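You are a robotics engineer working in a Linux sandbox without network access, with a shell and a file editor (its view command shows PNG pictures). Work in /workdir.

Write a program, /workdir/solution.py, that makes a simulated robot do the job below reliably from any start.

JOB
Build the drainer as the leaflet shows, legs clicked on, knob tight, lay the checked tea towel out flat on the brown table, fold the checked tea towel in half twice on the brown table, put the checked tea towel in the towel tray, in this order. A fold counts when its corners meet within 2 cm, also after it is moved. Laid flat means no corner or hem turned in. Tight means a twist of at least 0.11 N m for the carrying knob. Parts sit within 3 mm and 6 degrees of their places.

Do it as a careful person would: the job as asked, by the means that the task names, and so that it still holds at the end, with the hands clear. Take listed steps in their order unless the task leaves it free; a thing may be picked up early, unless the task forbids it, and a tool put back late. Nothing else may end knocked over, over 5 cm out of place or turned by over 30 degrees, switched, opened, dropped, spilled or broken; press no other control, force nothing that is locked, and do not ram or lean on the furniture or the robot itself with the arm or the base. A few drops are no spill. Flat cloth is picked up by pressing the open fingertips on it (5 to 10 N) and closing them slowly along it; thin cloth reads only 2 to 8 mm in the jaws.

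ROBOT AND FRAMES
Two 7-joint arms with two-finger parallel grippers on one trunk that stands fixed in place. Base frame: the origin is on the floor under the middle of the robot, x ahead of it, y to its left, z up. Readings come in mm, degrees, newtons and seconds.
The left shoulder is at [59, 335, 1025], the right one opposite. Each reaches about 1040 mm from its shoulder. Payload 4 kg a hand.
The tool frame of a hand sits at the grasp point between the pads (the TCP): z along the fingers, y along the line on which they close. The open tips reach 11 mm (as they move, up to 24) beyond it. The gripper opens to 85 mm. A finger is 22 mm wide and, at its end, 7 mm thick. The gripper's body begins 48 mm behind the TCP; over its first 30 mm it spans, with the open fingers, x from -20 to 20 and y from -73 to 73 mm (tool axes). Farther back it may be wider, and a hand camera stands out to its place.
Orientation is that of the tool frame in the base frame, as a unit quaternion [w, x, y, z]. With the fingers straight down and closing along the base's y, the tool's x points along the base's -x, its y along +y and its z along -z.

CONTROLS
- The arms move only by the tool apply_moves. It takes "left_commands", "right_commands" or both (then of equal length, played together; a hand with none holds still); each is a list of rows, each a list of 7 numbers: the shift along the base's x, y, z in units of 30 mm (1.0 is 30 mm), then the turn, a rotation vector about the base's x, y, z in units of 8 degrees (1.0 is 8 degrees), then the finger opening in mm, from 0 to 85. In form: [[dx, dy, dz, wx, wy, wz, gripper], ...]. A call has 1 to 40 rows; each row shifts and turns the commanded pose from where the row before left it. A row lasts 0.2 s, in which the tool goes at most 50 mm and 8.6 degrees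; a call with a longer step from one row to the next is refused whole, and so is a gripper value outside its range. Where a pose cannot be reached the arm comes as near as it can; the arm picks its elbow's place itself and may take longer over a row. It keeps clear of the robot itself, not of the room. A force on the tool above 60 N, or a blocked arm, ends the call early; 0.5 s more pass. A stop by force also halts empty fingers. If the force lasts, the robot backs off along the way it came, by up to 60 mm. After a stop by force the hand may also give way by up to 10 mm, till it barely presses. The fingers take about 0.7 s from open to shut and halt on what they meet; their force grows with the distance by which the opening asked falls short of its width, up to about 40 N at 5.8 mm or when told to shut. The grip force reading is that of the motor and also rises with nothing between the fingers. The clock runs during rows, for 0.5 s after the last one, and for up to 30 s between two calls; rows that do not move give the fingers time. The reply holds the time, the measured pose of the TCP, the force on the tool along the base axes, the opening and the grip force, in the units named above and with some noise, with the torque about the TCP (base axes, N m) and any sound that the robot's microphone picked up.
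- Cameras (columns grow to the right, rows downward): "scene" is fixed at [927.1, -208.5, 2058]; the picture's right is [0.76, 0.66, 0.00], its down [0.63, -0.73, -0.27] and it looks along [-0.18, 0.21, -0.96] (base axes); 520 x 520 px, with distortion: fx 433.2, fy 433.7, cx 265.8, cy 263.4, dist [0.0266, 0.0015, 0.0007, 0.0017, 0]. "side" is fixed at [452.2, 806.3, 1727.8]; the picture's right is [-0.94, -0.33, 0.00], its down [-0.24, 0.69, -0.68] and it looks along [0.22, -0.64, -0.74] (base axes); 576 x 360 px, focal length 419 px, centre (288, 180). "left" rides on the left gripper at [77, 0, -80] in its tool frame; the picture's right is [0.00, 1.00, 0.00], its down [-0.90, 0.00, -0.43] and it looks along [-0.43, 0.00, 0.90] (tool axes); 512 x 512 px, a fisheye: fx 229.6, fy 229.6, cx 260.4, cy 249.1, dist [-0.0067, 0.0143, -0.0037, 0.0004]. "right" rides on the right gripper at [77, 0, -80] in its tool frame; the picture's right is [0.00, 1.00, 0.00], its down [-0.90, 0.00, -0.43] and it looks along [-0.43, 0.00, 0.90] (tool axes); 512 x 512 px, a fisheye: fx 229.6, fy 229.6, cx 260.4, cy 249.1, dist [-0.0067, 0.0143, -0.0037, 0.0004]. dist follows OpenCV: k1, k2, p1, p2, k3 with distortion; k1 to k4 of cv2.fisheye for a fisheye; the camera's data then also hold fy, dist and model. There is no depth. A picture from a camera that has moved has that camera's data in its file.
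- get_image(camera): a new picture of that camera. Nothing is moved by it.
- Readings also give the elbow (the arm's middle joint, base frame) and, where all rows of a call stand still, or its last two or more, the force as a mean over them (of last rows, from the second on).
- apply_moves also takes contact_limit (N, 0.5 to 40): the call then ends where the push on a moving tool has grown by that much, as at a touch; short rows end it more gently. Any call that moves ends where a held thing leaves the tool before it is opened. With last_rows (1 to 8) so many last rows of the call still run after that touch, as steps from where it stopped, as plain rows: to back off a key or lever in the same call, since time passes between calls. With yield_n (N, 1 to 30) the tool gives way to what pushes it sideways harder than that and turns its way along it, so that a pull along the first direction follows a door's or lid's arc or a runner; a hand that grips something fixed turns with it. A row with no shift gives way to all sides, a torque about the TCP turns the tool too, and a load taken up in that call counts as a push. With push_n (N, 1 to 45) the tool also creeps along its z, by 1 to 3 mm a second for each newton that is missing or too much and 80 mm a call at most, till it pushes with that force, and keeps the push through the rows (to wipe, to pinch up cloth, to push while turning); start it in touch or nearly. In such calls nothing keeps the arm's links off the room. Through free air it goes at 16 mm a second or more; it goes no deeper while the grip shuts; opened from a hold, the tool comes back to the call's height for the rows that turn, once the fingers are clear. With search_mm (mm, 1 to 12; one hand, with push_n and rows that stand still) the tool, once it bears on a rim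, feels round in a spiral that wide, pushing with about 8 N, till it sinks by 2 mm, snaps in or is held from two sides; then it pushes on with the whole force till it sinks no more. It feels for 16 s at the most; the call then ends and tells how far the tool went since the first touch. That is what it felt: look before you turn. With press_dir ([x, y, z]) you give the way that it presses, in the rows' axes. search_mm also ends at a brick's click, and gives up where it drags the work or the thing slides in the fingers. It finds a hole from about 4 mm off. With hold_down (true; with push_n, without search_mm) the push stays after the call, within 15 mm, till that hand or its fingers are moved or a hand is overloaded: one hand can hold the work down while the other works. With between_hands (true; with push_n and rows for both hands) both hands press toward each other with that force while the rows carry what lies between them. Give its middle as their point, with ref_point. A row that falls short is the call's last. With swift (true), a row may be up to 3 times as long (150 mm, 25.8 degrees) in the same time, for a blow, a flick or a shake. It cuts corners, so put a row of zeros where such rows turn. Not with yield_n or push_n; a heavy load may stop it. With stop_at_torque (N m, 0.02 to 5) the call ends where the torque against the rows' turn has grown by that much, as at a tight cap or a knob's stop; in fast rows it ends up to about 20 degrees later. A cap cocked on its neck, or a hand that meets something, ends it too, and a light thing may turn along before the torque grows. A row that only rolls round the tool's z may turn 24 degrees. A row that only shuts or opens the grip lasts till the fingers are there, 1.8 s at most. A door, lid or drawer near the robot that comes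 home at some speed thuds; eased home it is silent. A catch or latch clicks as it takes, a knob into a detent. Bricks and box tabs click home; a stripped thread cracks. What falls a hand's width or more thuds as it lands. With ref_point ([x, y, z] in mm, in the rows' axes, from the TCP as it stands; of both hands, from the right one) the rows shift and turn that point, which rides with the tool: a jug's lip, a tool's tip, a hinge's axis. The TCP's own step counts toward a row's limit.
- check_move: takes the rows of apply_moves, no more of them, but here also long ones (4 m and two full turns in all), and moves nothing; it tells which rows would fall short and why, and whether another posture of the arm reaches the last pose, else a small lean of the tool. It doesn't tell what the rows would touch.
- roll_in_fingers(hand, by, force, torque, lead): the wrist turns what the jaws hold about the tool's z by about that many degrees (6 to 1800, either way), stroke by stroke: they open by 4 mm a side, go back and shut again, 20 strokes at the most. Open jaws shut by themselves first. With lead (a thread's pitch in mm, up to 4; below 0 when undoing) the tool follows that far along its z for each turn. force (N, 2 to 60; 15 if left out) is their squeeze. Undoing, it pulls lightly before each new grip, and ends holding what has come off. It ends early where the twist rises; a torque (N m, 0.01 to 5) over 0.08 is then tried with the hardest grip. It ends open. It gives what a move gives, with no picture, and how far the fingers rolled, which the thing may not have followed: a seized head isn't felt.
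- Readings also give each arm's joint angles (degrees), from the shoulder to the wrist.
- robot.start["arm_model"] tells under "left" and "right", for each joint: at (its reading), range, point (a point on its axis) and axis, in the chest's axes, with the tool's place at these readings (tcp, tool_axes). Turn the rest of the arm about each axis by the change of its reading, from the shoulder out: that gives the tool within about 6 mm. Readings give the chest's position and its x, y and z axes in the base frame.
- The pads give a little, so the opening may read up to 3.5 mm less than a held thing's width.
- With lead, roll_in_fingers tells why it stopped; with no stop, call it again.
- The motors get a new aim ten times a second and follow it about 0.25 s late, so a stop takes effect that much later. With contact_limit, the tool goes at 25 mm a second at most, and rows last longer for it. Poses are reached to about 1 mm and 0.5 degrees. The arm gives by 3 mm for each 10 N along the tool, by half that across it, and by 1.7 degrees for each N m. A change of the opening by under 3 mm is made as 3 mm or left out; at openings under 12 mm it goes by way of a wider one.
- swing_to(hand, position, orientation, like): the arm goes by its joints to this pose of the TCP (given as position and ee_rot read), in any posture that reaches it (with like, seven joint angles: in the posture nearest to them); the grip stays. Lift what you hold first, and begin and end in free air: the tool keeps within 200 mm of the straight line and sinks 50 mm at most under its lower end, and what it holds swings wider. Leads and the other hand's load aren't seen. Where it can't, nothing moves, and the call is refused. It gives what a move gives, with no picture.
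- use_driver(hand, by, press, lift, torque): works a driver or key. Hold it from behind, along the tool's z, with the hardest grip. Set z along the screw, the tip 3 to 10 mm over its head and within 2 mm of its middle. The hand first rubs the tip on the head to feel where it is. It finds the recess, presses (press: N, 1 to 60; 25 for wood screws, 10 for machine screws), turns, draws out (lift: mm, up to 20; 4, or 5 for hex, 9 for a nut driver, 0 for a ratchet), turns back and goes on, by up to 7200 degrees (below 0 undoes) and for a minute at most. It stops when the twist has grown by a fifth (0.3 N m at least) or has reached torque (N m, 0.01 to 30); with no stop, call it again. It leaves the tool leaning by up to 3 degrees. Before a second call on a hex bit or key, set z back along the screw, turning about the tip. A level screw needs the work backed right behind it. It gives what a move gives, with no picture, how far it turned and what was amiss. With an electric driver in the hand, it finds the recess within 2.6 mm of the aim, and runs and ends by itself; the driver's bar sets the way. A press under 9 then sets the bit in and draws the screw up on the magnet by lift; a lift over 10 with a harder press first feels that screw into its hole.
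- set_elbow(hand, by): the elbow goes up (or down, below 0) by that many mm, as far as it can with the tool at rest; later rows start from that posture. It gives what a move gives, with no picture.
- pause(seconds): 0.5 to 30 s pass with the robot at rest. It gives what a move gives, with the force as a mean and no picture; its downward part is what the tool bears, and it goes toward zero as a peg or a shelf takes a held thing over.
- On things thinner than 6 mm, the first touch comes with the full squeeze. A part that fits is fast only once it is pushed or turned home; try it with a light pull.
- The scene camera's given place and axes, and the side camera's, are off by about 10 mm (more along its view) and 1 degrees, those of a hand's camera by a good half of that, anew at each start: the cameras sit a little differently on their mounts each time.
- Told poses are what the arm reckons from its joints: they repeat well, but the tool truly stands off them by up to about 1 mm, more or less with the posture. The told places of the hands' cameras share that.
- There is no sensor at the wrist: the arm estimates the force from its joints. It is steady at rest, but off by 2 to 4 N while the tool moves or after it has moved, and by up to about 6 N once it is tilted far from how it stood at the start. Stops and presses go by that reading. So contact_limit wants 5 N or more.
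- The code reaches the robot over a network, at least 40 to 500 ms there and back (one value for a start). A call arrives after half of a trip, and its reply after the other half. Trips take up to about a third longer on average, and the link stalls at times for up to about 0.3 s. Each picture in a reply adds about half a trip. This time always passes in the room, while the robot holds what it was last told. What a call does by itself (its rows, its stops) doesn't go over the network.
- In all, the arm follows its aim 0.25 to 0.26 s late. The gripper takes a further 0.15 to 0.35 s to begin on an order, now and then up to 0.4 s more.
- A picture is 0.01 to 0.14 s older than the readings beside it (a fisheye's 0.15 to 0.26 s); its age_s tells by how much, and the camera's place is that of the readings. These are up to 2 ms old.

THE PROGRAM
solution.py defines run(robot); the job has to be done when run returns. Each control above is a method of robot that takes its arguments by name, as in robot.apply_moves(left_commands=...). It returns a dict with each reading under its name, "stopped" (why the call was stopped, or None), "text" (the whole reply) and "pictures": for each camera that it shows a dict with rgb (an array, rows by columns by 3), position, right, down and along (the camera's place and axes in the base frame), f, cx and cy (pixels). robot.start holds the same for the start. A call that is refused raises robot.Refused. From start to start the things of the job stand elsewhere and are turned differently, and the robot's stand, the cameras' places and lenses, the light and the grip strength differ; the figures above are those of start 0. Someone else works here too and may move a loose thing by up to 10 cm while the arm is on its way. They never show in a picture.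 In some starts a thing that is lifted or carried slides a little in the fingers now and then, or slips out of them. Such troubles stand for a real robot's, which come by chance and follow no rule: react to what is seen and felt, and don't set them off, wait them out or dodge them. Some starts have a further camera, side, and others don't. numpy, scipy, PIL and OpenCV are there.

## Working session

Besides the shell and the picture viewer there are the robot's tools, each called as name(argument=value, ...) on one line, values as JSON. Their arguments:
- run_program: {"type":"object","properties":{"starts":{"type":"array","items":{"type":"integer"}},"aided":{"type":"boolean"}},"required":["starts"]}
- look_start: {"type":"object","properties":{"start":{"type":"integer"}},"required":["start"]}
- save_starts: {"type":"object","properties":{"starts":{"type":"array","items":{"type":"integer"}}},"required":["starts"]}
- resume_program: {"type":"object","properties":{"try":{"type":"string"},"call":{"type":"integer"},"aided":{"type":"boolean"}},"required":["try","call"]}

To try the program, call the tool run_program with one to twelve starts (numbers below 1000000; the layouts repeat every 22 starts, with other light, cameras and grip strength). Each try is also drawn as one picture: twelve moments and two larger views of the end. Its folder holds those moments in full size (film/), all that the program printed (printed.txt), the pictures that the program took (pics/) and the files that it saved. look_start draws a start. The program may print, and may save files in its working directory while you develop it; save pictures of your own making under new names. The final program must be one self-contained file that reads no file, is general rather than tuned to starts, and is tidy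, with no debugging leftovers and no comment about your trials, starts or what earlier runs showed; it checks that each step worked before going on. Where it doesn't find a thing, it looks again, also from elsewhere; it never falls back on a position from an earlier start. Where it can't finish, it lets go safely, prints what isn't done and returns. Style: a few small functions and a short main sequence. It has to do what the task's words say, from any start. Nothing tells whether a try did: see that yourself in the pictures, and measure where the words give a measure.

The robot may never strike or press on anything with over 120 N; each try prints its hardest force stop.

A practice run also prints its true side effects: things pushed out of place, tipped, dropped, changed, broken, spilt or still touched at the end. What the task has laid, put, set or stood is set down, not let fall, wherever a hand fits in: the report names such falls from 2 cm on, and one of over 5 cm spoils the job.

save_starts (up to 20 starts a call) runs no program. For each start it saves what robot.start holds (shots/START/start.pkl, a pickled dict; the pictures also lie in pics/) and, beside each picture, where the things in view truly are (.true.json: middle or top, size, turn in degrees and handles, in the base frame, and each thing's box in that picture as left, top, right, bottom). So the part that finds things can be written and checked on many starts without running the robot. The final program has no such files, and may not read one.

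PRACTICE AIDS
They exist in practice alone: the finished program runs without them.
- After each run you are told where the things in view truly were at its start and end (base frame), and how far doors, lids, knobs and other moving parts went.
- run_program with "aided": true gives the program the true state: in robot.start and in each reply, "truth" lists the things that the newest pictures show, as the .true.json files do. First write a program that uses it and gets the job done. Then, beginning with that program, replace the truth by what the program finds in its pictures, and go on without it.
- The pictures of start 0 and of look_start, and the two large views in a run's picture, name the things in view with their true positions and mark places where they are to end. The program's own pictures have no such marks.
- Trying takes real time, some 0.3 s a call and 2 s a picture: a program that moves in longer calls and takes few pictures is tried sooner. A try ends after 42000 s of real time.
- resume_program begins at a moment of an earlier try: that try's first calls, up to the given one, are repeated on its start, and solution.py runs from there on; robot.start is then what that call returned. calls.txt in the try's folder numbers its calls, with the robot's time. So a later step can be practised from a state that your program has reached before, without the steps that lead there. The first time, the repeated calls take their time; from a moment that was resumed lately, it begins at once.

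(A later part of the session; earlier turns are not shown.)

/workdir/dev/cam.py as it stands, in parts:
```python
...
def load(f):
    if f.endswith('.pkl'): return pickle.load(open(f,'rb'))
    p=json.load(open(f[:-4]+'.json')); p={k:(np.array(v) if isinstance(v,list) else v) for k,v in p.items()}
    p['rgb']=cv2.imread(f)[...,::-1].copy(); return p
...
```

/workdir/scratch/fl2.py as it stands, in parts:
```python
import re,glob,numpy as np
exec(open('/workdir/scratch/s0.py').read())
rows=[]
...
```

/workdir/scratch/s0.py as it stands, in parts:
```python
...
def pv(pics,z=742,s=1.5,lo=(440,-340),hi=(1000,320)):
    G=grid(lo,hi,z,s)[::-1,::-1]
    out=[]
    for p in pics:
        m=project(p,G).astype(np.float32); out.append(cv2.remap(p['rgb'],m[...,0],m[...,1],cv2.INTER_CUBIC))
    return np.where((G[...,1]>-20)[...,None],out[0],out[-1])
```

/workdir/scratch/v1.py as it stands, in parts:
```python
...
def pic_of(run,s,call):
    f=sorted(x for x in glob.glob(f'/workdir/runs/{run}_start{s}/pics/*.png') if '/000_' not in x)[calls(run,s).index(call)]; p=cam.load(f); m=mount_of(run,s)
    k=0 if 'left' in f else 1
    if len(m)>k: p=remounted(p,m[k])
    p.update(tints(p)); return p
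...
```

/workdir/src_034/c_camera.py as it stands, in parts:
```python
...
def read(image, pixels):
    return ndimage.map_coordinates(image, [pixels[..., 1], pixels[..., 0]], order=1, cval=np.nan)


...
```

```bash
cd /workdir; ls runs | tail -15; ls runs/035_start2017; cat runs/035_start2017/printed.txt | tail -30; cat src/[a-z]_*.py | diff - solution.py && echo same; wc -l solution.py
```

```text
034_start2009
034_start2010
034_start2011
035_start2012
035_start2013
035_start2014
035_start2015
035_start2016
035_start2017
035_start2018
035_start2019
035_start2020
035_start2021
035_start2022
035_start2023
calls.txt
film
film.png
pics
printed.txt
solution.py
Stopped, as the towel does not come to lie flat. Not done: lay the towel flat, fold it twice and put it in the tray.
same
1713 solution.py
```

View /workdir/runs/035_start2017/film.png

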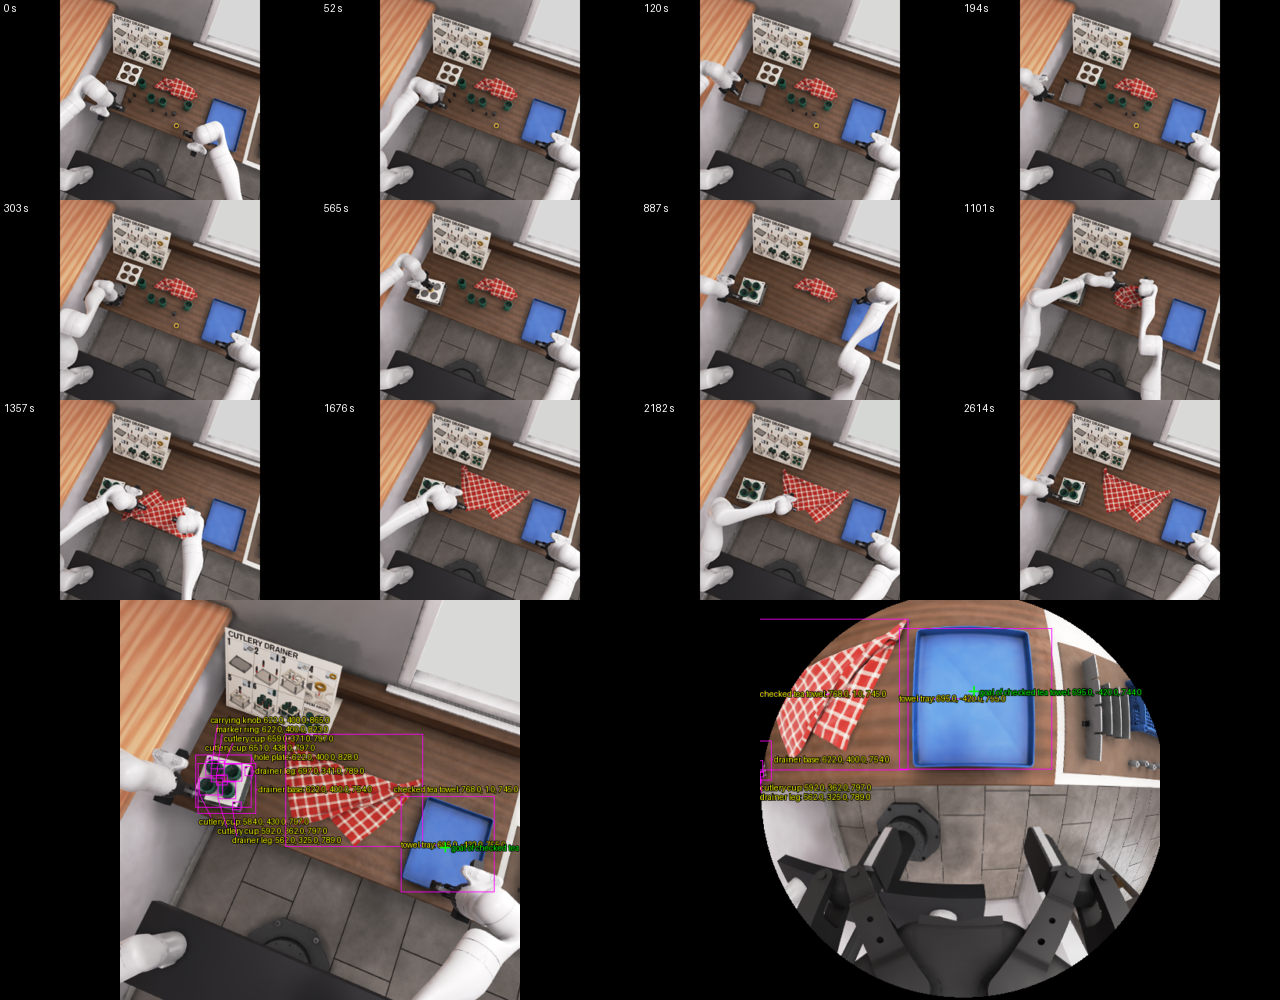

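```bash
cd /workdir; ls runs/035_start2017/pics | wc -l; ls runs/035_start2017/pics | grep png | tr '\n' ' ' | head -c 3000; echo; tail -5 runs/035_start2017/calls.txt; cat scratch/s0.py; ls src
```

```text
326
000_left.png 000_right.png 000_scene.png 000_side.png 008_left.png 011_left.png 015_left.png 018_left.png 022_left.png 026_left.png 030_left.png 033_left.png 036_left.png 040_left.png 044_left.png 050_left.png 063_left.png 065_left.png 068_left.png 072_left.png 076_left.png 082_left.png 093_left.png 095_left.png 098_left.png 1011_left.png 1013_right.png 102_left.png 105_left.png 1070_left.png 1072_right.png 1095_left.png 1097_right.png 1136_left.png 1138_right.png 1162_left.png 1164_right.png 116_left.png 118_left.png 1195_left.png 1197_right.png 1222_left.png 1224_right.png 122_left.png 125_left.png 1271_left.png 1273_right.png 128_left.png 145_left.png 149_left.png 152_left.png 155_left.png 159_left.png 162_left.png 165_left.png 181_left.png 185_left.png 188_left.png 194_left.png 203_left.png 206_left.png 209_left.png 212_left.png 215_left.png 221_left.png 230_left.png 233_left.png 236_left.png 240_left.png 243_left.png 249_left.png 258_left.png 260_left.png 263_left.png 266_left.png 269_left.png 273_left.png 279_left.png 288_left.png 290_left.png 293_left.png 296_left.png 299_left.png 310_left.png 313_left.png 317_left.png 322_left.png 340_left.png 342_left.png 345_left.png 348_left.png 351_left.png 362_left.png 365_left.png 368_left.png 373_left.png 382_left.png 384_left.png 387_left.png 390_left.png 393_left.png 398_left.png 407_left.png 409_left.png 412_left.png 415_left.png 418_left.png 428_left.png 432_left.png 435_left.png 439_left.png 442_left.png 445_left.png 450_left.png 459_left.png 461_left.png 464_left.png 467_left.png 470_left.png 473_left.png 483_left.png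 486_left.png 489_left.png 495_left.png 503_right.png 506_right.png 509_right.png 512_right.png 516_right.png 519_right.png 522_right.png 525_left.png 527_right.png 561_left.png 563_right.png 583_left.png 585_right.png 603_left.png 605_right.png 640_left.png 642_right.png 667_left.png 669_right.png 693_left.png 695_right.png 729_left.png 731_right.png 754_left.png 756_right.png 774_left.png 776_right.png 800_left.png 802_right.png 834_left.png 836_right.png 867_left.png 869_right.png 909_left.png 911_right.png 935_left.png 937_right.png 985_left.png 987_right.png 
1223 2604.5 s apply_moves
1224 2605.7 s apply_moves
1225 2609.0 s apply_moves
1226 2610.1 s apply_moves
1227 2614.1 s apply_moves
import glob,re,sys
sys.path.insert(0,'/workdir/dev'); import cam
for _f in sorted(glob.glob('/workdir/src/[a-z]_*.py')): exec(open(_f).read())
def pv(pics,z=742,s=1.5,lo=(440,-340),hi=(1000,320)):
    G=grid(lo,hi,z,s)[::-1,::-1]
    out=[]
    for p in pics:
        m=project(p,G).astype(np.float32); out.append(cv2.remap(p['rgb'],m[...,0],m[...,1],cv2.INTER_CUBIC))
    return np.where((G[...,1]>-20)[...,None],out[0],out[-1])
a_head.py
b_motion.py
c_camera.py
d_sight.py
e_parts.py
f_cloth.py
z_main.py
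```

```bash
cd /workdir; cat dev/cam.py | head -40; cat > scratch/seq.py <<'E'
exec(open('/workdir/scratch/s0.py').read())
run=sys.argv[1]; out=sys.argv[2]
fs=sorted(glob.glob(run+'/pics/*.png'),key=lambda f:int(f.split('/')[-1].split('_')[0]))
num=lambda f:int(f.split('/')[-1].split('_')[0])
pairs=[(a,b) for a,b in zip(fs,fs[1:]) if a.endswith('left.png') and b.endswith('right.png') and num(b)-num(a)==2]
ims=[]
for a,b in pairs:
    im=np.ascontiguousarray(pv([cam.load(a),cam.load(b)],s=2.2))
    cv2.putText(im,str(num(a)),(3,16),0,.6,(255,255,0),2); ims.append(im)
while len(ims)%6: ims.append(ims[0]*0)
cv2.imwrite(out,np.vstack([np.hstack(ims[i:i+6]) for i in range(0,len(ims),6)])[...,::-1])
print(len(pairs))
E
python3 scratch/seq.py runs/035_start2017 scratch/seq2017.png
```

```text
import numpy as np, cv2, pickle, json
def project(pic,P):
    P=np.asarray(P,float); d=P-np.asarray(pic['position'],float)
    x=d@np.asarray(pic['right']); y=d@np.asarray(pic['down']); z=d@np.asarray(pic['along'])
    k=pic.get('dist'); fy=pic.get('fy',pic['f'])
    if pic.get('model')=='fisheye':
        r=np.hypot(x,y)+1e-9; t=np.arctan2(r,z); t2=t*t
        s=t*(1+t2*(k[0]+t2*(k[1]+t2*(k[2]+t2*k[3]))))/r
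        u,v=x*s,y*s
    else:
        u,v=x/z,y/z
        if k is not None:
            r2=u*u+v*v; g=1+r2*(k[0]+r2*(k[1]+r2*k[4]))
            u,v=u*g+2*k[2]*u*v+k[3]*(r2+2*u*u), v*g+k[2]*(r2+2*v*v)+2*k[3]*u*v
    return np.stack([pic['f']*u+pic['cx'],fy*v+pic['cy']],-1)
def rays(pic,uv):
    uv=np.asarray(uv,float); u=(uv[...,0]-pic['cx'])/pic['f']; v=(uv[...,1]-pic['cy'])/pic.get('fy',pic['f']); k=pic.get('dist')
    if pic.get('model')=='fisheye':
        rd=np.hypot(u,v)+1e-9; t=rd.copy()
        for _ in range(8):
            t2=t*t; t=rd/(1+t2*(k[0]+t2*(k[1]+t2*(k[2]+t2*k[3]))))
        x,y,z=np.sin(t)*u/rd,np.sin(t)*v/rd,np.cos(t)
    else:
        x,y=u.copy(),v.copy()
        if k is not None:
            for _ in range(8):
                r2=x*x+y*y; g=1+r2*(k[0]+r2*(k[1]+r2*k[4]))
                x,y=(u-2*k[2]*x*y-k[3]*(r2+2*x*x))/g,(v-k[2]*(r2+2*y*y)-2*k[3]*x*y)/g
        z=np.ones_like(x)
    d=x[...,None]*np.asarray(pic['right'])+y[...,None]*np.asarray(pic['down'])+z[...,None]*np.asarray(pic['along'])
    return d/np.linalg.norm(d,axis=-1,keepdims=True)
def on_plane(pic,uv,z):
    d=rays(pic,uv); p=np.asarray(pic['position'],float)
    return p+d*((z-p[2])/d[...,2])[...,None]
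def planeview(pic,o,ax,ay,W,H):
    g=np.asarray(o,float)+np.arange(W)[None,:,None]*np.asarray(ax,float)+np.arange(H)[:,None,None]*np.asarray(ay,float)
    m=project(pic,g).astype(np.float32)
    return cv2.remap(pic['rgb'],m[...,0],m[...,1],cv2.INTER_CUBIC)
def look_at(pic,P,half,N=400):
    """pinhole view at P, upright, half-width 'half' mm"""
24
```

```bash
cd /workdir; cat src/f_cloth.py | head -420
```

```text
# ---------------------------------------------------------------- seeing the towel
# A cover marks the spots of the table's plan that the towel lies on.

TOWEL = np.array([512.0, 369.0])
PACKET = np.array([251.0, 184.0])
SHARP = 0.348      # the most bluntness of a corner that lies flat
HALF_SPAN = 66.0   # from the middle of the folded towel's end to each hand that holds it
LAY_AWAY = [(-45, 410, 10), (-45, 300, 10), (0, 210, 10), (220, 70, 15), (345, 20, 24), (378, 8, 24)]   # for carry_between
LAY_NEAR = [(400, 430, 55), (380, 380, 52), (360, 340, 48), (100, 90, 25), (5, 14, 20)]
LAY_SHORT = [(400, 430, 55), (385, 380, 52), (370, 340, 48), (200, 100, 25), (115, 18, 20)]   # keeps a bundle off the edge
DRAG_NEAR = [(400, 430, 55), (380, 380, 52), (300, 340, 42), (100, 130, 25), (5, 35, 15), (-60, 10, 0),
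             (-45, 70, 5), (10, 95, 10), (60, 18, 15)]   # back at the end: a hem let go beyond the edge pulls the rest off
LANDING = [(93, 105, 58), (43, 58, 62)]   # for carry_end
PLAN = grid((440, -600), (1100, 600), TABLE, 2)
SPOTS = PLAN[..., :2]
TABLE_EDGE = Slab("table's edge", "wood", lambda eye: pieces(np.linspace((0, 150, 0), (0, -150, 0), 21)), *[None] * 4)
Layout = namedtuple("Layout", "edge lane free tray drainer")


def lay_of_the_land(arms, drainer):
    """The table's near edge, the middle of the lane between tray and drainer, where a hand has room, and those two."""
    park(arms, "left")
    tray = calibrate(arms, "right", TRAY)
    right = placed(tray, [(x, TRAY.size[1] / 2, 0) for x in np.array([-0.5, 0.5]) * TRAY.size[0]])[:, 1].max()
    left = placed(drainer, np.array(PEGS) * 82 / 68)[:, 1].min()
    lane = min((left + right) / 2, right + 300)
    for y in (0, -60, 60):
        arms.move({"right": view_pose("right", lane + y)})
        edge, share = fit(arms.picture("right"), TABLE_EDGE, [500, lane + y, TABLE, 0, 0, 0], [0], (14, 5, 2))
        if share > 0.4:
            free = beside(drainer, PLAN, 68) & (np.abs(outside(tray, PLAN)) > 30)
            return Layout(edge[0], lane, free & (SPOTS[..., 0] > edge[0] + 12) & (SPOTS[..., 0] < 895), tray, drainer)
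    raise Unfinished("the table's edge is not to be found")


def outside(tray, points):
    """How far points lie outside the tray's rim."""
    return (np.abs((points - tray[:3]) @ stance(tray))[..., :2] - np.divide(TRAY.size, 2)).max(-1)


def view_pose(hand, y, x=555.0):
    return pose_of(hand, (x, y), TABLE + 256, 0, (10, 0))


def overhead(arms, hand):
    return in_reach(hand, raised(arms.aim[hand], OVER_KNOB + 10))


def park_pose(hand):
    return view_pose(hand, 400 * SIDE[hand], 520)


def ready_pose(hand):
    return end_grip(hand, (530, 0, 0), 0, 260, 50, 130)


def park(arms, hand):
    """Take a hand out of the way, its wrist bent down."""
    if arms.reply[hand + "_joint angles"][5] < -20:
        arms.move({hand: [raised(arms.aim[hand], TABLE + 220), ready_pose(hand)]}, 85)
        arms.lift_elbow(hand)
        arms.swing(hand, park_pose(hand), WRIST_DOWN)
    arms.move({hand: [overhead(arms, hand), park_pose(hand)]}, 85)


def cover_seen(arms, hands, y, height):
    """The towel's cover as the first hand sees it left of `y`, and the last one right of it."""
    pics = [arms.picture(hand) for hand in hands]
    red, white = (np.where(SPOTS[..., 1] > y, *(sample(p, p[tint], PLAN + [0, 0, height]) for p in (pics[0], pics[-1]))) > least
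                  for tint, least in (("red", 0.3), ("white", 0.45)))
    body = cv2.morphologyEx(cv2.morphologyEx(np.uint8(red), cv2.MORPH_OPEN, disc(1)), cv2.MORPH_CLOSE, disc(7))
    body = cv2.morphologyEx(body | white & cv2.dilate(body, disc(4)), cv2.MORPH_CLOSE, disc(3))
    labels = ndimage.label(ndimage.binary_fill_holes(body))[0]
    return labels == 1 + np.bincount(labels.ravel(), minlength=2)[1:].argmax()


def survey(arms, views, height=2):
    """The towel's cover; `views` gives the y from which each hand looks."""
    for x in (555, 680, 500):
        arms.move({h: [overhead(arms, h), view_pose(h, y, x)] for h, y in views.items()}, 85)
        cover = cover_seen(arms, views, np.mean(list(views.values())), height)
        if cover.sum() > 1500:
            return cover
    raise Unfinished("the towel is not to be found")


def survey_lane(arms, layout):
    return survey(arms, {hand: layout.lane + 150 * SIDE[hand] for hand in HANDS})


def heading_of(cover):
    """The bearing across the cover's longer side."""
    _, sides, angle = cv2.minAreaRect(SPOTS[cover].astype(np.float32))
    return wrap(angle + 90 * (sides[0] > sides[1]), 180)


def corners_of(cover, heading):
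    """Far left, near left, near right and far right, as seen along `heading`."""
    points = SPOTS[cover]
    return np.array([points[np.argmax(points @ unit(heading + turn))] for turn in (45, 135, -135, -45)])


def share_of(cover, size):
    return 4 * cover.sum() / np.prod(size)


def bluntness(cover, corners):
    """The largest share of a disc round one of these corners that the towel covers: about 0.3 if none is turned in."""
    return max(cover[np.linalg.norm(SPOTS - corner, axis=-1) < 28].mean() for corner in corners)


def is_rectangle(cover, size, slack, rounding=8):
    """Whether the cover is a full rectangle with sides within `slack` of this size, or shorter by a fold's rounding."""
    corners = corners_of(cover, heading_of(cover))
    excess = np.linalg.norm(corners - np.roll(corners, 1, axis=0), axis=1) - np.tile(size, 2)
    return -slack - rounding < excess.min() and excess.max() < slack and share_of(cover, size) > 1 - slack / size[1]


def is_flat(cover, leniency):
    """Whether the towel shows its whole size, with sharp corners."""
    corners = corners_of(cover, heading_of(cover))
    return is_rectangle(cover, TOWEL, 13 + leniency / 3, 0) and bluntness(cover, corners) < SHARP + leniency / 600


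def is_far_hem_flat(cover):
    corners = corners_of(cover, heading_of(cover))[[0, 3]]
    return np.linalg.norm(np.subtract(*corners)) > TOWEL[0] - 10 and bluntness(cover, corners) < SHARP


# ---------------------------------------------------------------- handling cloth

def on_table(hand, xy, heading, lean=0.0):
    """The pose, leaning no more than it has to, in which the shut fingertips touch the table."""
    towards = heading + 180 * (unit(heading) @ (xy - SHOULDER[hand][:2]) < 0)
    pose = pose_of(hand, xy, TABLE, heading, lean * unit(towards), towards)
    return shifted(pose, z=11 * np.sin(np.radians(np.linalg.norm(pose[4:]))))


def touch_down(arms, poses, opening):
    poses = {hand: shifted(pose, z=3 - tip_loss(opening)) for hand, pose in poses.items()}
    arms.move({h: [raised(arms.aim[h], TABLE + 60), shifted(p, z=70), shifted(p, z=22)] for h, p in poses.items()}, opening)
    arms.move(poses, step=5, contact_limit=8)


def lift(arms, hands, height=70):
    arms.move({hand: [shifted(arms.aim[hand], z=15), shifted(arms.aim[hand], z=height)] for hand in hands}, step=30)


def let_go(arms, hands, opening):
    arms.fingers(hands, [opening])
    lift(arms, hands)


def gripping(arms):
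    return [hand for hand in HANDS if arms.opening[hand] == 0 and arms.width(hand) > 0.25]


def tighten(arms, hands=HANDS, **options):
    """Fingers that have halted on the cloth with little force are told anew to shut."""
    for _ in range(2):
        slack = [h for h in gripping(arms) if h in hands and arms.width(h) > 2.6 and arms.reply[h + "_finger_force"] < 14]
        if slack:
            arms.fingers(slack, [3.2, 0], **options)


def gather(arms, poses, opening):
    """Press the open fingertips on the cloth, shut them slowly along it and lift a little."""
    touch_down(arms, poses, opening)
    closing = np.linspace(opening, 0, 4 + int(opening / 12))
    arms.fingers(poses, [opening] * 2 + [*closing, 0], push_n=8, press_dir=DOWN)
    tighten(arms, poses, push_n=8, press_dir=DOWN)
    arms.move({hand: shifted(arms.aim[hand], z=20) for hand in poses}, step=10)
    tighten(arms)


def stroke(arms, ways, opening):
    """Open the fingers with their tips pressed on the cloth, which draws it flat, while each hand goes its level way."""
    def pose(hand, width):
        longer = turn_of(arms.aim[hand]).apply([0, 0, tip_loss(width)])
        return shifted(arms.aim[hand], *longer + np.r_[ways[hand], 0] * width / opening)

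    arms.fingers(ways, [0] * 2, push_n=7, press_dir=DOWN)
    widths = [*np.linspace(0, opening, 2 + opening // 10)[1:], opening]
    arms.play({hand: [(pose(hand, width), width) for width in widths] for hand in ways}, push_n=7, press_dir=DOWN)
    lift(arms, ways)


def put_back(arms, hands, opening):
    """Let go of cloth that has only just been lifted, and undo the gathering."""
    if hands:
        arms.move({hand: shifted(arms.aim[hand], z=-17) for hand in hands})
        stroke(arms, dict.fromkeys(hands, (0, 0)), opening)


def pinch(arms, poses, middle, opening):
    """Take hold of one layer with each hand, or let go with all. A hand that misses or takes a wad tries again,
    wider and nearer the middle."""
    hands = list(poses)
    for width, thickest in ((opening, 3.0), (opening + 8, 4.2), (opening + 16, 30)):
        gather(arms, poses, width)
        poses = {hand: in_reach(hand, shifted(pose, *6 * unit(bearing(middle - pose[:2]))), bearing(pose[4:]))
                 for hand, pose in poses.items() if not 1.3 < arms.width(hand) < thickest}
        if not poses:
            return True
        put_back(arms, poses, width)
    put_back(arms, [hand for hand in hands if hand not in poses], 40)
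    return False


def press_and_slide(arms, paths, opening):
    """Move the cloth, with all its layers, under the fingertips; the paths have one pose per row."""
    touch_down(arms, {hand: path[0] for hand, path in paths.items()}, opening)
    arms.play({hand: [(arms.aim[hand] + pose - path[0], opening) for pose in [path[0]] * 2 + [*path, path[-1]]]
               for hand, path in paths.items()}, push_n=10, press_dir=DOWN)
    lift(arms, paths)


def string_out(arms, layout):
    """Put the towel back in the lane with whichever hand still has it."""
    holding = gripping(arms)
    if len(holding) == 2:
        arms.fingers(["left"], [40])
    for hand in holding[-1:]:
        park(arms, HANDS[hand == "left"])
        start = arms.aim[hand][0] - layout.edge, (arms.aim[hand][1] - layout.lane) * SIDE[hand], 400, 15
        way = [start, (start[0], -40, 400, 15), (290, -60, 400, 40), (250, 170, 15, 12)]
        arms.move({hand: [pose_of(hand, (layout.edge + x, layout.lane + y * SIDE[hand]), TABLE + z, 0, (lean, 0))
                          for x, y, z, lean in way]}, step=30)
        let_go(arms, [hand], 40)


def carry_between(arms, layout, headings, way, width):
    """Take the towel, `width` between the hands, along rows of x from the table's edge, height and lean."""
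    paths = {h: [pose_of(h, (layout.edge + x, layout.lane + SIDE[h] * width / 2), TABLE + z, headings[h], (lean, 0))
                 for x, z, lean in way] for h in HANDS}
    arms.move(paths, step=30)
    tighten(arms)
    return len(gripping(arms)) == 2


def apart(arms):
    return np.linalg.norm(arms.aim["left"][:2] - arms.aim["right"][:2])


def spread(arms, width, **options):
    arms.move({hand: shifted(arms.aim[hand], y=SIDE[hand] * (width - apart(arms)) / 2) for hand in HANDS}, **options)
    return apart(arms)


def stretch(arms, least):
    """Draw the hands apart until the cloth is taut, which a second pull confirms; gives the width to hold it at.
    A hand that has only the very edge of the cloth left is spared the last of the pull."""
    spread(arms, max(least, apart(arms) + 12), step=12)
    if min(map(arms.width, HANDS)) < 0.8:
        return spread(arms, TOWEL[0] - 105, step=5, contact_limit=5) - 6
    width = spread(arms, TOWEL[0], step=5, contact_limit=5)
    while width < TOWEL[0] - 100 and spread(arms, TOWEL[0], step=5, contact_limit=5) > width + 12:
        width = apart(arms)
    return width - 6


# ---------------------------------------------------------------- laying the towel out

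def best_spot(hand, cover, layout, merit, heading, margin=11):
    """The spot of most merit where both fingertips, closing across `heading`, are well on the cloth."""
    depth, across = 2 * ndimage.distance_transform_edt(cover), 10 * unit(heading + 90)
    fits = np.minimum(*(ndimage.shift(depth, s * across, order=1) for s in (1, -1))) >= margin
    fits &= layout.free & (np.linalg.norm(SPOTS - SHOULDER[hand][:2], axis=-1) < 890)
    if not fits.any():
        raise Unfinished("the towel lies where it cannot be pinched")
    return SPOTS[fits][np.argmax(merit[fits])]


def facing(hand, xy, wanted):
    """The heading nearest to the wanted one in which the hand reaches a spot without leaning far."""
    outward = bearing(xy - SHOULDER[hand][:2])
    return next((h for h in np.linspace(wanted, outward, 10) if -20 < on_table(hand, xy, h)[4:] @ unit(h) < 35), outward)


def take_hold(arms, layout, cover, poses, opening):
    """Pinch with both hands; where they would be in each other's way, one pinches first and leans aside."""
    middle, distance = SPOTS[cover].mean(0), np.linalg.norm(poses["left"][:2] - poses["right"][:2])
    if distance > 220:
        return pinch(arms, poses, middle, opening)
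    first, second = HANDS if beside(layout.drainer, shifted(poses["left"], y=150), 50) else HANDS[::-1]
    park(arms, second)
    if not pinch(arms, {first: poses[first]}, middle, 32):
        return False
    arms.move({first: np.r_[shifted(arms.aim[first], y=SIDE[first] * max(10, 135 - distance))[:5], -35 * SIDE[first]]})
    return pinch(arms, {second: poses[second]}, middle, opening)


def open_heap(arms, layout, cover):
    """Take a heap by its left tip and by the hem at its middle, untwist what is between and lay it down;
    False if the hands get no hold."""
    heading = heading_of(cover)
    along, depth = SPOTS @ unit(heading + 90), SPOTS @ unit(heading)
    middle = (along[cover].min() + along[cover].max()) / 2
    tip = best_spot("left", cover, layout, along - depth, heading - 15, 7)
    hem = best_spot("right", cover, layout, -depth - 3 * np.abs(along - middle - 2), heading, 8)
    poses = {"left": on_table("left", tip + 4 * unit(heading), heading - 15, 20), "right": on_table("right", hem, heading + 45, 12)}
    held = take_hold(arms, layout, cover, poses, 36)
    if held:
        draw_over_table(arms, layout, {"left": 0, "right": 135}, LAY_NEAR, 320)
    return held


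def lay_by_hem(arms, layout, cover, ahead, side, course):
    """Take the two corners that are far (side 1) or near (side -1) as seen along `ahead`, and lay the towel down."""
    poses, headings = {}, {}
    for hand in HANDS:
        merit = SPOTS @ (SIDE[hand] * unit(ahead + 90) + side * unit(ahead))
        heading = facing(hand, best_spot(hand, cover, layout, merit, ahead), ahead)
        spot = best_spot(hand, cover, layout, merit, heading) + 10 * unit(ahead) * (side < 0)
        poses[hand] = on_table(hand, spot, heading, 12)
        headings[hand] = heading - ahead
    if take_hold(arms, layout, cover, poses, 32):
        draw_over_table(arms, layout, headings, course, apart(arms))


def draw_over_table(arms, layout, headings, course, span):
    """Hang the towel up taut and lay it down, the held hem leading: away over the table's edge, or towards the robot."""
    away = course is LAY_AWAY
    arms.move({hand: shifted(arms.aim[hand], y=SIDE[hand] * 30 * (apart(arms) < 170), z=60) for hand in HANDS})
    if len(gripping(arms)) < 2:
        arms.move({hand: shifted(arms.aim[hand], z=-60) for hand in HANDS})
        return put_back(arms, HANDS, 40)
    if not carry_between(arms, layout, headings, [(140, 410, 20) if away else (260, 410, 35)], np.clip(span - 25, 185, 300)):
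        return
    width = stretch(arms, span - 30)
    hang, *way = course
    if len(gripping(arms)) < 2 or not carry_between(arms, layout, headings, [hang], width):
        return
    arms.fingers(HANDS, [0] * 2)
    if carry_between(arms, layout, headings, way, width) and away:
        stroke(arms, {hand: (0, 20 * SIDE[hand]) for hand in HANDS}, 44)
    else:
        let_go(arms, HANDS, 30)


def iron(arms, cover):
    """Pin the towel inside each far corner with one finger, and stroke out over the corner with the other."""
    ahead, poses, ways = heading_of(cover), {}, {}
    for hand, rough in zip(HANDS, corners_of(cover, ahead)[[0, 3]]):
        axes, heading = np.array([unit(ahead), unit(ahead + 90 * SIDE[hand])]), ahead - 40 * SIDE[hand]
        corner = (SPOTS[cover & (np.linalg.norm(SPOTS - rough, axis=-1) < 90)] @ axes.T).max(0) @ axes
        corner = np.clip(corner, (0, -np.inf), (890, np.inf))
        ways[hand] = 40 * unit(heading + 90 * SIDE[hand])
        poses[hand] = shifted(on_table(hand, corner - 0.75 * ways[hand] + 8 * unit(heading), heading), *-ways[hand])
    touch_down(arms, poses, 0.0)
    stroke(arms, ways, 80)


def fetch(arms, layout, cover):
    """Pinch, with the nearer hand, a towel that has come to lie outside the lane."""
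    middle = SPOTS[cover].mean(0)
    hand = HANDS[int(middle[1] < layout.lane)]
    heading = bearing(middle - SHOULDER[hand][:2])
    spot = best_spot(hand, cover, layout, -np.linalg.norm(SPOTS - middle, axis=-1), heading)
    park(arms, HANDS[hand == "left"])
    pinch(arms, {hand: shifted(on_table(hand, spot, heading), z=5)}, middle, 40)


def lies_crosswise(cover):
    """Whether the towel's longer side clearly runs away from the robot."""
    deep, wide = (np.ptp(SPOTS[cover] @ unit(wrap(heading_of(cover), 90) + turn)) for turn in (0, 90))
    return deep > min(1.25 * wide, max(wide, TOWEL[1] + 20))


def next_step(cover, steps):
    """What a towel needs after these steps: to be ironed, laid by its far or near hem, or turned over.
    Laying it by the far hem draws the near corners flat; turning it over brings near a far corner that stays turned in;
    laying it by the near hem pulls out a pleat in that hem."""
    if steps[-1] not in ("far", "iron"):
        return "near" if steps[-1] == "fetch" else "far"
    if share_of(cover, TOWEL) < 0.65:
        return "near"
    if is_far_hem_flat(cover):
        return "near" if steps[-3:] == ["far"] * 3 else "far"
    return "iron" if steps[-1] == "far" and is_rectangle(cover, TOWEL, 40) else "over"


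def lay_flat(arms, layout, heaped):
    """Work on the towel, step by step, until it is flat; gives its cover."""
    steps = ["far"]
    for attempt in range(24):
        cover = survey_lane(arms, layout)
        heading = heading_of(cover)
        if is_flat(cover, attempt ** 2 / 24) and abs(heading) < 30 and SPOTS[cover][:, 0].min() > layout.edge - 8:
            return cover
        heaped = heaped and attempt < 3 and abs(heading) < 45 and share_of(cover, TOWEL) < 0.24
        stray = np.mean(layout.free[cover] & (outside(layout.tray, PLAN[cover]) > 0)) < 0.55
        step = "fetch" if stray else "open" if heaped else "turn" if lies_crosswise(cover) else next_step(cover, steps)
        homeward = LAY_NEAR if share_of(cover, TOWEL) > 0.4 else LAY_SHORT
        if step == "fetch":
            fetch(arms, layout, cover)
        elif step == "open":
            heaped = not open_heap(arms, layout, cover)
        elif step == "iron":
            iron(arms, cover)
        elif step == "turn":
            lay_by_hem(arms, layout, cover, wrap(heading + 20, 180) - 20, -1, homeward)
        else:
            side, course = {"far": (1, LAY_AWAY), "over": (1, DRAG_NEAR), "near": (-1, homeward)}[step]
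            lay_by_hem(arms, layout, cover, wrap(heading, 90), side, course)
        string_out(arms, layout)
        steps.append(step)
    raise Unfinished("the towel does not come to lie flat")


# ---------------------------------------------------------------- folding the towel

def off_middle(arms, hand, inward):
    """How much more of the towel lies to one side of a hand that has pinched its end than to the other."""
    offsets = SPOTS[cover_seen(arms, [hand], 0, 2)] - arms.aim[hand][:2]
    aside = offsets[np.abs(offsets @ unit(inward) - 35) < 12] @ unit(inward + 90)
    return abs(aside.max(initial=0) + aside.min(initial=0))
```

View /workdir/scratch/seq2017.png

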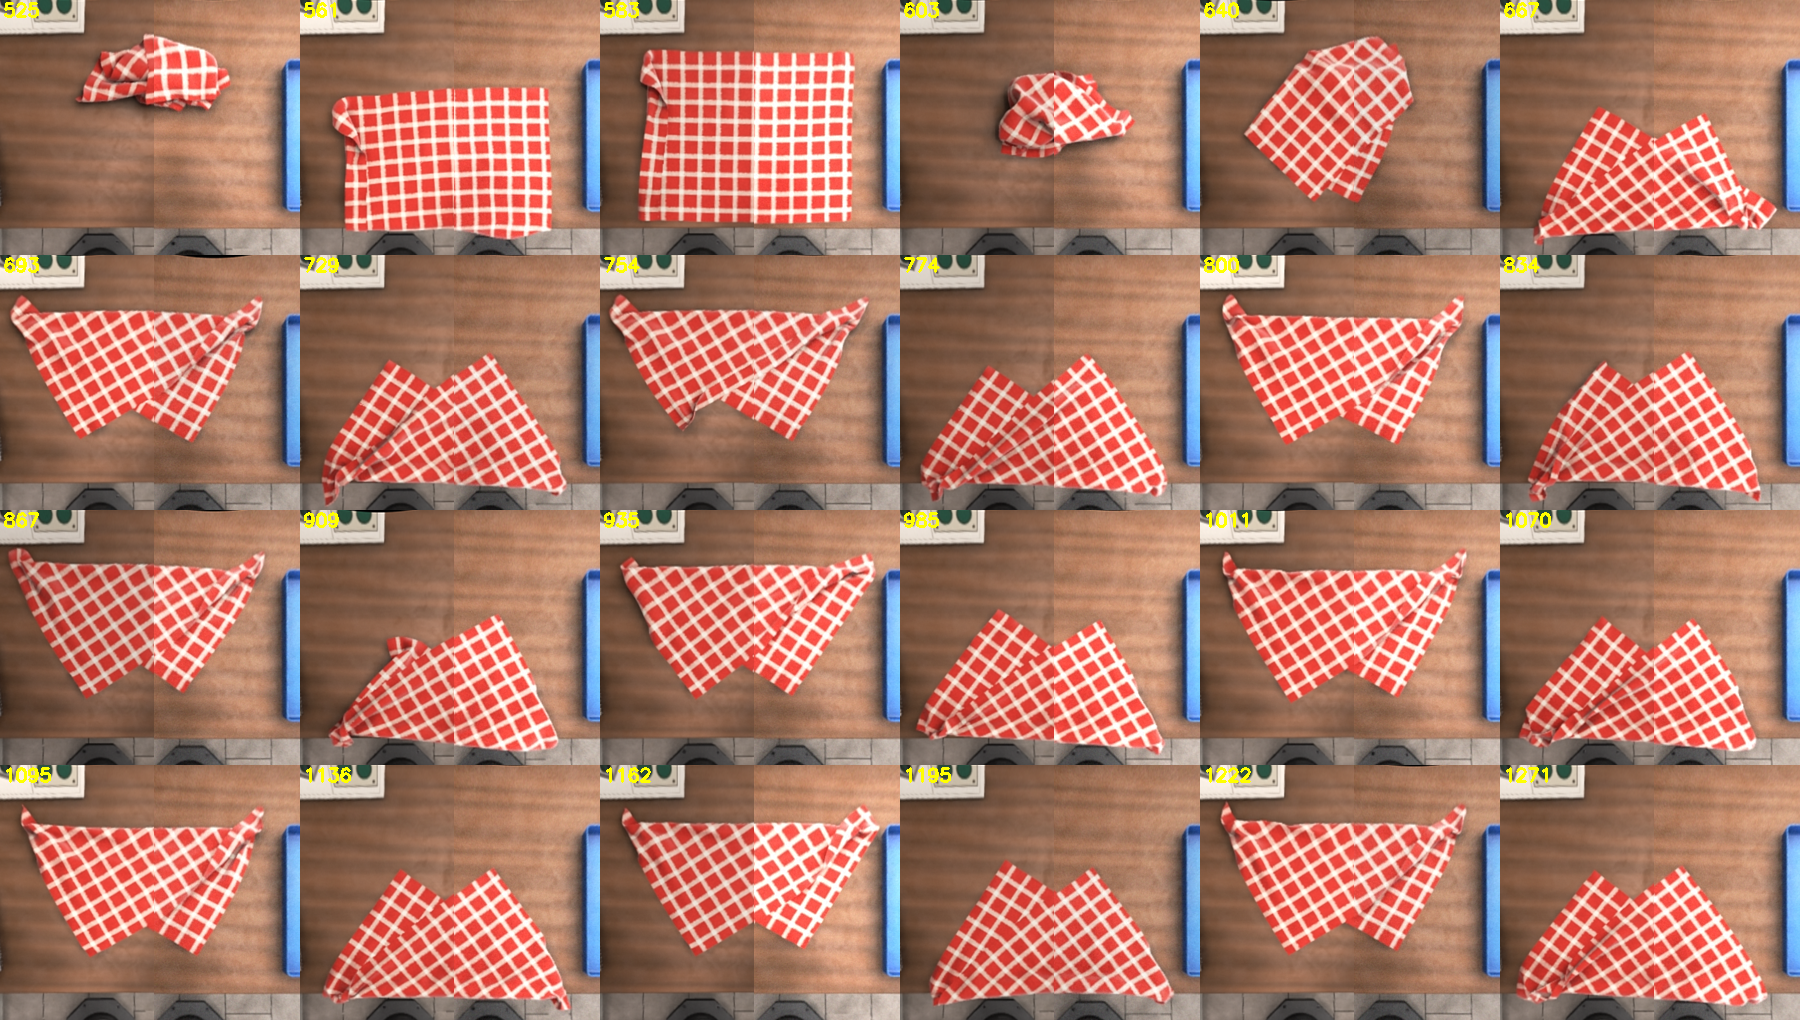

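```bash
cd /workdir; sed -n 420,600p src/f_cloth.py; cat src/z_main.py; cat mk.sh; ls . dev | head -120
```

```text
def fold_lengthwise(arms, layout, cover):
    """Lift the flat towel by the ends of its long middle line and draw it back over the table's edge."""
    far_left, near_left, near_right, far_right = corners_of(cover, heading_of(cover))
    ends = {"left": (far_left + near_left) / 2, "right": (far_right + near_right) / 2}
    middle = (ends["left"] + ends["right"]) / 2
    inward = {hand: bearing(middle - end) for hand, end in ends.items()}
    poses = {hand: on_table(hand, ends[hand] + 13 * unit(inward[hand]), inward[hand]) for hand in HANDS}
    way = [(180, 110, 0), (120, 220, 0), (-40, 220, 0), (-40, 90, 0), (20, 45, 0), (190, 20, 0), (205, 10, 0)]
    if not pinch(arms, poses, middle, 36):
        return
    if max(off_middle(arms, hand, inward[hand]) for hand in HANDS) > 19:
        put_back(arms, HANDS, 40)
    elif carry_between(arms, layout, {hand: -90 * SIDE[hand] for hand in HANDS}, way, apart(arms)):
        let_go(arms, HANDS, 16)
    string_out(arms, layout)


def turn_strip(arms, layout, cover):
    """Swing the strip a quarter round under the shut fingertips, so that its left end comes near the table's edge."""
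    heading = heading_of(cover)
    start, goal = corners_of(cover, heading).mean(0), np.array([layout.edge + TOWEL[0] / 2 + 18, layout.lane - 30])

    def pose(hand, out, lean, towards, share):
        middle = start + (goal - start) * [np.sin(share * np.pi / 2), share ** 3]
        pose = pose_of(hand, middle + out * unit((heading - 90) * (1 - share)), TABLE, towards + 90 * share - 45,
                       lean * (0.3 + 0.7 * share) * unit(towards))
        return shifted(pose, z=13 * np.sin(np.radians(np.hypot(*pose[4:]))))

    press_and_slide(arms, {hand: [pose(hand, *role, share) for share in np.linspace(0, 1, 37)]
                           for hand, *role in (("left", -180, 25, -30), ("right", 165, 42, 20))}, 0.0)


def near_hem(cover):
    """The middle of a folded towel's near end, reckoned from its open right side, and the bearing across that end."""
    heading = wrap(heading_of(cover), 90)
    ahead, aside = (SPOTS[cover] @ unit(heading + turn) for turn in (0, 90))
    middle = np.percentile(aside[ahead < ahead.min() + 60], 3) + 0.47 * PACKET[1]
    offsets = np.arange(-70, 71, 10)
    slope, end = np.polyfit(offsets, [ahead[np.abs(aside - middle - k) < 3].min(initial=ahead.min() + 40) for k in offsets], 1)
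    return np.r_[end * unit(heading) + middle * unit(heading + 90), heading - np.degrees(slope)]


def jut_out(arms, layout, height):
    """Slide the folded towel until its near end juts squarely over the table's edge; gives that end."""
    park(arms, "left")
    aimed = False
    for _ in range(6):
        hem = near_hem(survey(arms, {"right": layout.lane - 50}, height))
        if aimed and hem[0] < layout.edge - 14:
            break
        aimed = hem[0] > layout.edge + 3 and abs(hem[2]) < 12
        goal, inside = (-28, 62) if aimed else (30, 200)
        goal = np.array([layout.edge + goal, np.clip(hem[1], layout.lane - 55, layout.lane - 5), 0])
        way = np.linspace(hem, goal, min(36, 4 + int(np.abs((hem - goal) * (1, 1, 2)).max() / 7)))
        press_and_slide(arms, {"right": [shifted(on_table("right", h[:2] + inside * unit(h[2]), h[2]), z=height) for h in way]}, 85)
    return hem


def end_grip(hand, line, ahead, z, pitch, half_span=HALF_SPAN):
    """The pose of a hand that comes from the side and behind, with its jaws on the two faces of a hem along this line."""
    tip = placed(np.r_[line[:2], TABLE, line[2], 0, 0], [ahead, SIDE[hand] * half_span, z])
    turn = Rotation.from_euler("ZYZ", [line[2], pitch, -51 * SIDE[hand]], degrees=True)
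    return posed(tip, turn * turn_of([0, 0, 0, 90 * SIDE[hand], 90, 0]), 70 * SIDE[hand])


def carry_end(arms, line, way, step=30):
    """Take the held end along rows of distance ahead of a line, height and pitch."""
    arms.move({hand: [end_grip(hand, line, *row) for row in way] for hand in HANDS}, step=step)
    tighten(arms)


def take_end(arms, layout, height):
    """Take the folded towel by both near corners, with all its layers, and lift them; gives the fingertips' line and the bite."""
    for _ in range(3):
        hem = jut_out(arms, layout, height)
        line = np.array([layout.edge - 6, hem[1], 0])
        way = [(15, 90, 40, HALF_SPAN + 66), (-6, -8, 15, HALF_SPAN + 60), (0, -8, 15)]
        for hand in HANDS:
            park(arms, hand)
            arms.swing(hand, ready_pose(hand), WRIST_BACK)
        arms.move({hand: [end_grip(hand, line, *row) for row in way] for hand in HANDS}, 70)
        arms.play({hand: [(end_grip(hand, line, 0, min(height, 34 - 0.6 * w), 15), w) for w in (60, 50, 40, 25, 10, 0, 0)]
                   for hand in HANDS})
        tighten(arms)
        if len(gripping(arms)) == 2:
            carry_end(arms, line, [(2, 25, 25), (20, 110, 45), (20, 280, 50)])
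            return line, np.clip(line - hem, (10, 0, -4), (25, 0, 4))
        arms.fingers(HANDS, [70])
        arms.move({hand: [end_grip(hand, line, *row) for row in way[::-1]] for hand in HANDS})
        park(arms, "right")
    raise Unfinished("the folded towel's end cannot be gripped")


def lay_end(arms, line, z):
    """Lay the held end down with the fingertips on a line, and let go; False if a hand had lost it."""
    carry_end(arms, line, [(0, z, 65)], 10)
    held = len(gripping(arms)) == 2
    let_go(arms, HANDS, 26)
    for hand in HANDS:
        park(arms, hand)
    return held


def fold_across(arms, layout):
    """Hang the strip up by one end, draw its lower half on to the table and lay the held end back on the other."""
    edge, bite = take_end(arms, layout, 4)
    carry_end(arms, edge, [(-40, 525, 50), (-40, 400, 50)])
    carry_end(arms, edge, [(5, 290, 55), (150, 250, 55), (370, 250, 55), (285, 250, 55), (175, 140, 57)], 25)
    cover = cover_seen(arms, HANDS[::-1], edge[1], 3) & (SPOTS[..., 0] < edge[0] + 130)
    seen = cover.sum() > 500
    line = (near_hem(cover) if seen else edge + [50, 0, 0]) + bite
    for row in LANDING:
        for hand in HANDS:
            arms.lift_elbow(hand)
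        carry_end(arms, line, [row], 15)
    return lay_end(arms, line, 15) and seen


def fold_twice(arms, layout, cover, slack):
    """Fold the flat towel in half twice; False if a fold does not come out even."""
    fold_lengthwise(arms, layout, cover)
    cover = survey_lane(arms, layout)
    if not is_rectangle(cover, TOWEL / [1, 2], slack):
        return False
    turn_strip(arms, layout, cover)
    return fold_across(arms, layout) and is_rectangle(survey(arms, {"right": layout.lane - 50}, 6), PACKET, slack)


# ---------------------------------------------------------------- putting the towel away

def put_in_tray(arms, layout, slack):
    """Hang the folded towel over the tray's far end and lay it in; False if it does not come to lie there."""
    tray = locate(arms, "right", TRAY, layout.tray, OVER_KNOB + 60, 45.0)
    line = np.r_[placed(tray, [14 - TOWEL[0] / 4, 0, 0])[:2], tray[3]] + take_end(arms, layout, 6)[1]
    carry_end(arms, line, [(103, 310, 25), (211, 300, 15)])
    carry_end(arms, line, [(208, 240, 15), (163, 180, 25), (33, 55, 62)], 20)
    if not lay_end(arms, line, 26):
        return False
    tray = locate(arms, "right", TRAY, tray, OVER_KNOB + 60, 45.0)
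    cover = survey(arms, {"right": tray[1]}, 10)
    return outside(tray, PLAN[cover]).max() < 5 and is_rectangle(cover, PACKET, slack)


def finish_towel(arms, drainer):
    layout = lay_of_the_land(arms, drainer)
    for attempt in range(4):
        cover = lay_flat(arms, layout, attempt == 0)
        slack = 15 + 2 * attempt
        if fold_twice(arms, layout, cover, slack) and put_in_tray(arms, layout, slack):
            return
    raise Unfinished("the towel does not come to lie evenly folded in the tray")


# ---------------------------------------------------------------- the job

def clear_hands(arms):
    """Set down what a hand still holds, open both and take them out of the way."""
    arms.carried = None
    for hand in HANDS:
        if arms.opening[hand] == 0 and arms.width(hand) > 0.25:
            pose = arms.aim[hand]
            arms.move({hand: np.r_[max(pose[0], 560), pose[1], TABLE + 10, pose[3:]]}, contact_limit=7)
            arms.fingers([hand], [min(85, arms.width(hand) + 16)])
        arms.move({hand: overhead(arms, hand)})
        park(arms, hand)


def run(robot):
    arms = Arms(robot)
    to_do = ["build the drainer", "lay the towel flat, fold it twice and put it in the tray"]
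    try:
        for hand in HANDS:
            arms.swing(hand, park_pose(hand), WRIST_DOWN)
        drainer = build_drainer(arms)
        to_do.pop(0)
        finish_towel(arms, drainer)
        to_do.pop(0)
    except (Unfinished, robot.Refused) as trouble:
        print(f"Stopped, as {trouble}. Not done: {'; '.join(to_do)}.")
    clear_hands(arms)
cd /workdir; cat src/[a-z]_*.py "$@" > solution.py; python3 -m py_compile solution.py && wc -l solution.py
.:
__pycache__
cl.sh
dev
dl.sh
lg.sh
mk.sh
pics
rl.sh
runs
scratch
shots
solution.py
src
src_022
src_024
src_025
src_026
src_028
src_029
src_030
src_031
src_033
src_034
start0
t.py
tmp_m.py
v

dev:
base0.py
cam.py
clear.py
cloth0.py
ctrace.py
dbg.py
dtrace.py
exp1.py
exp10.py
exp11.py
exp12.py
exp13.py
exp14.py
exp15.py
exp16.py
exp17.py
exp2.py
exp3.py
exp4.py
exp5.py
exp6.py
exp7.py
exp8.py
exp9.py
fake.py
kin.py
mont.py
trace.py
```

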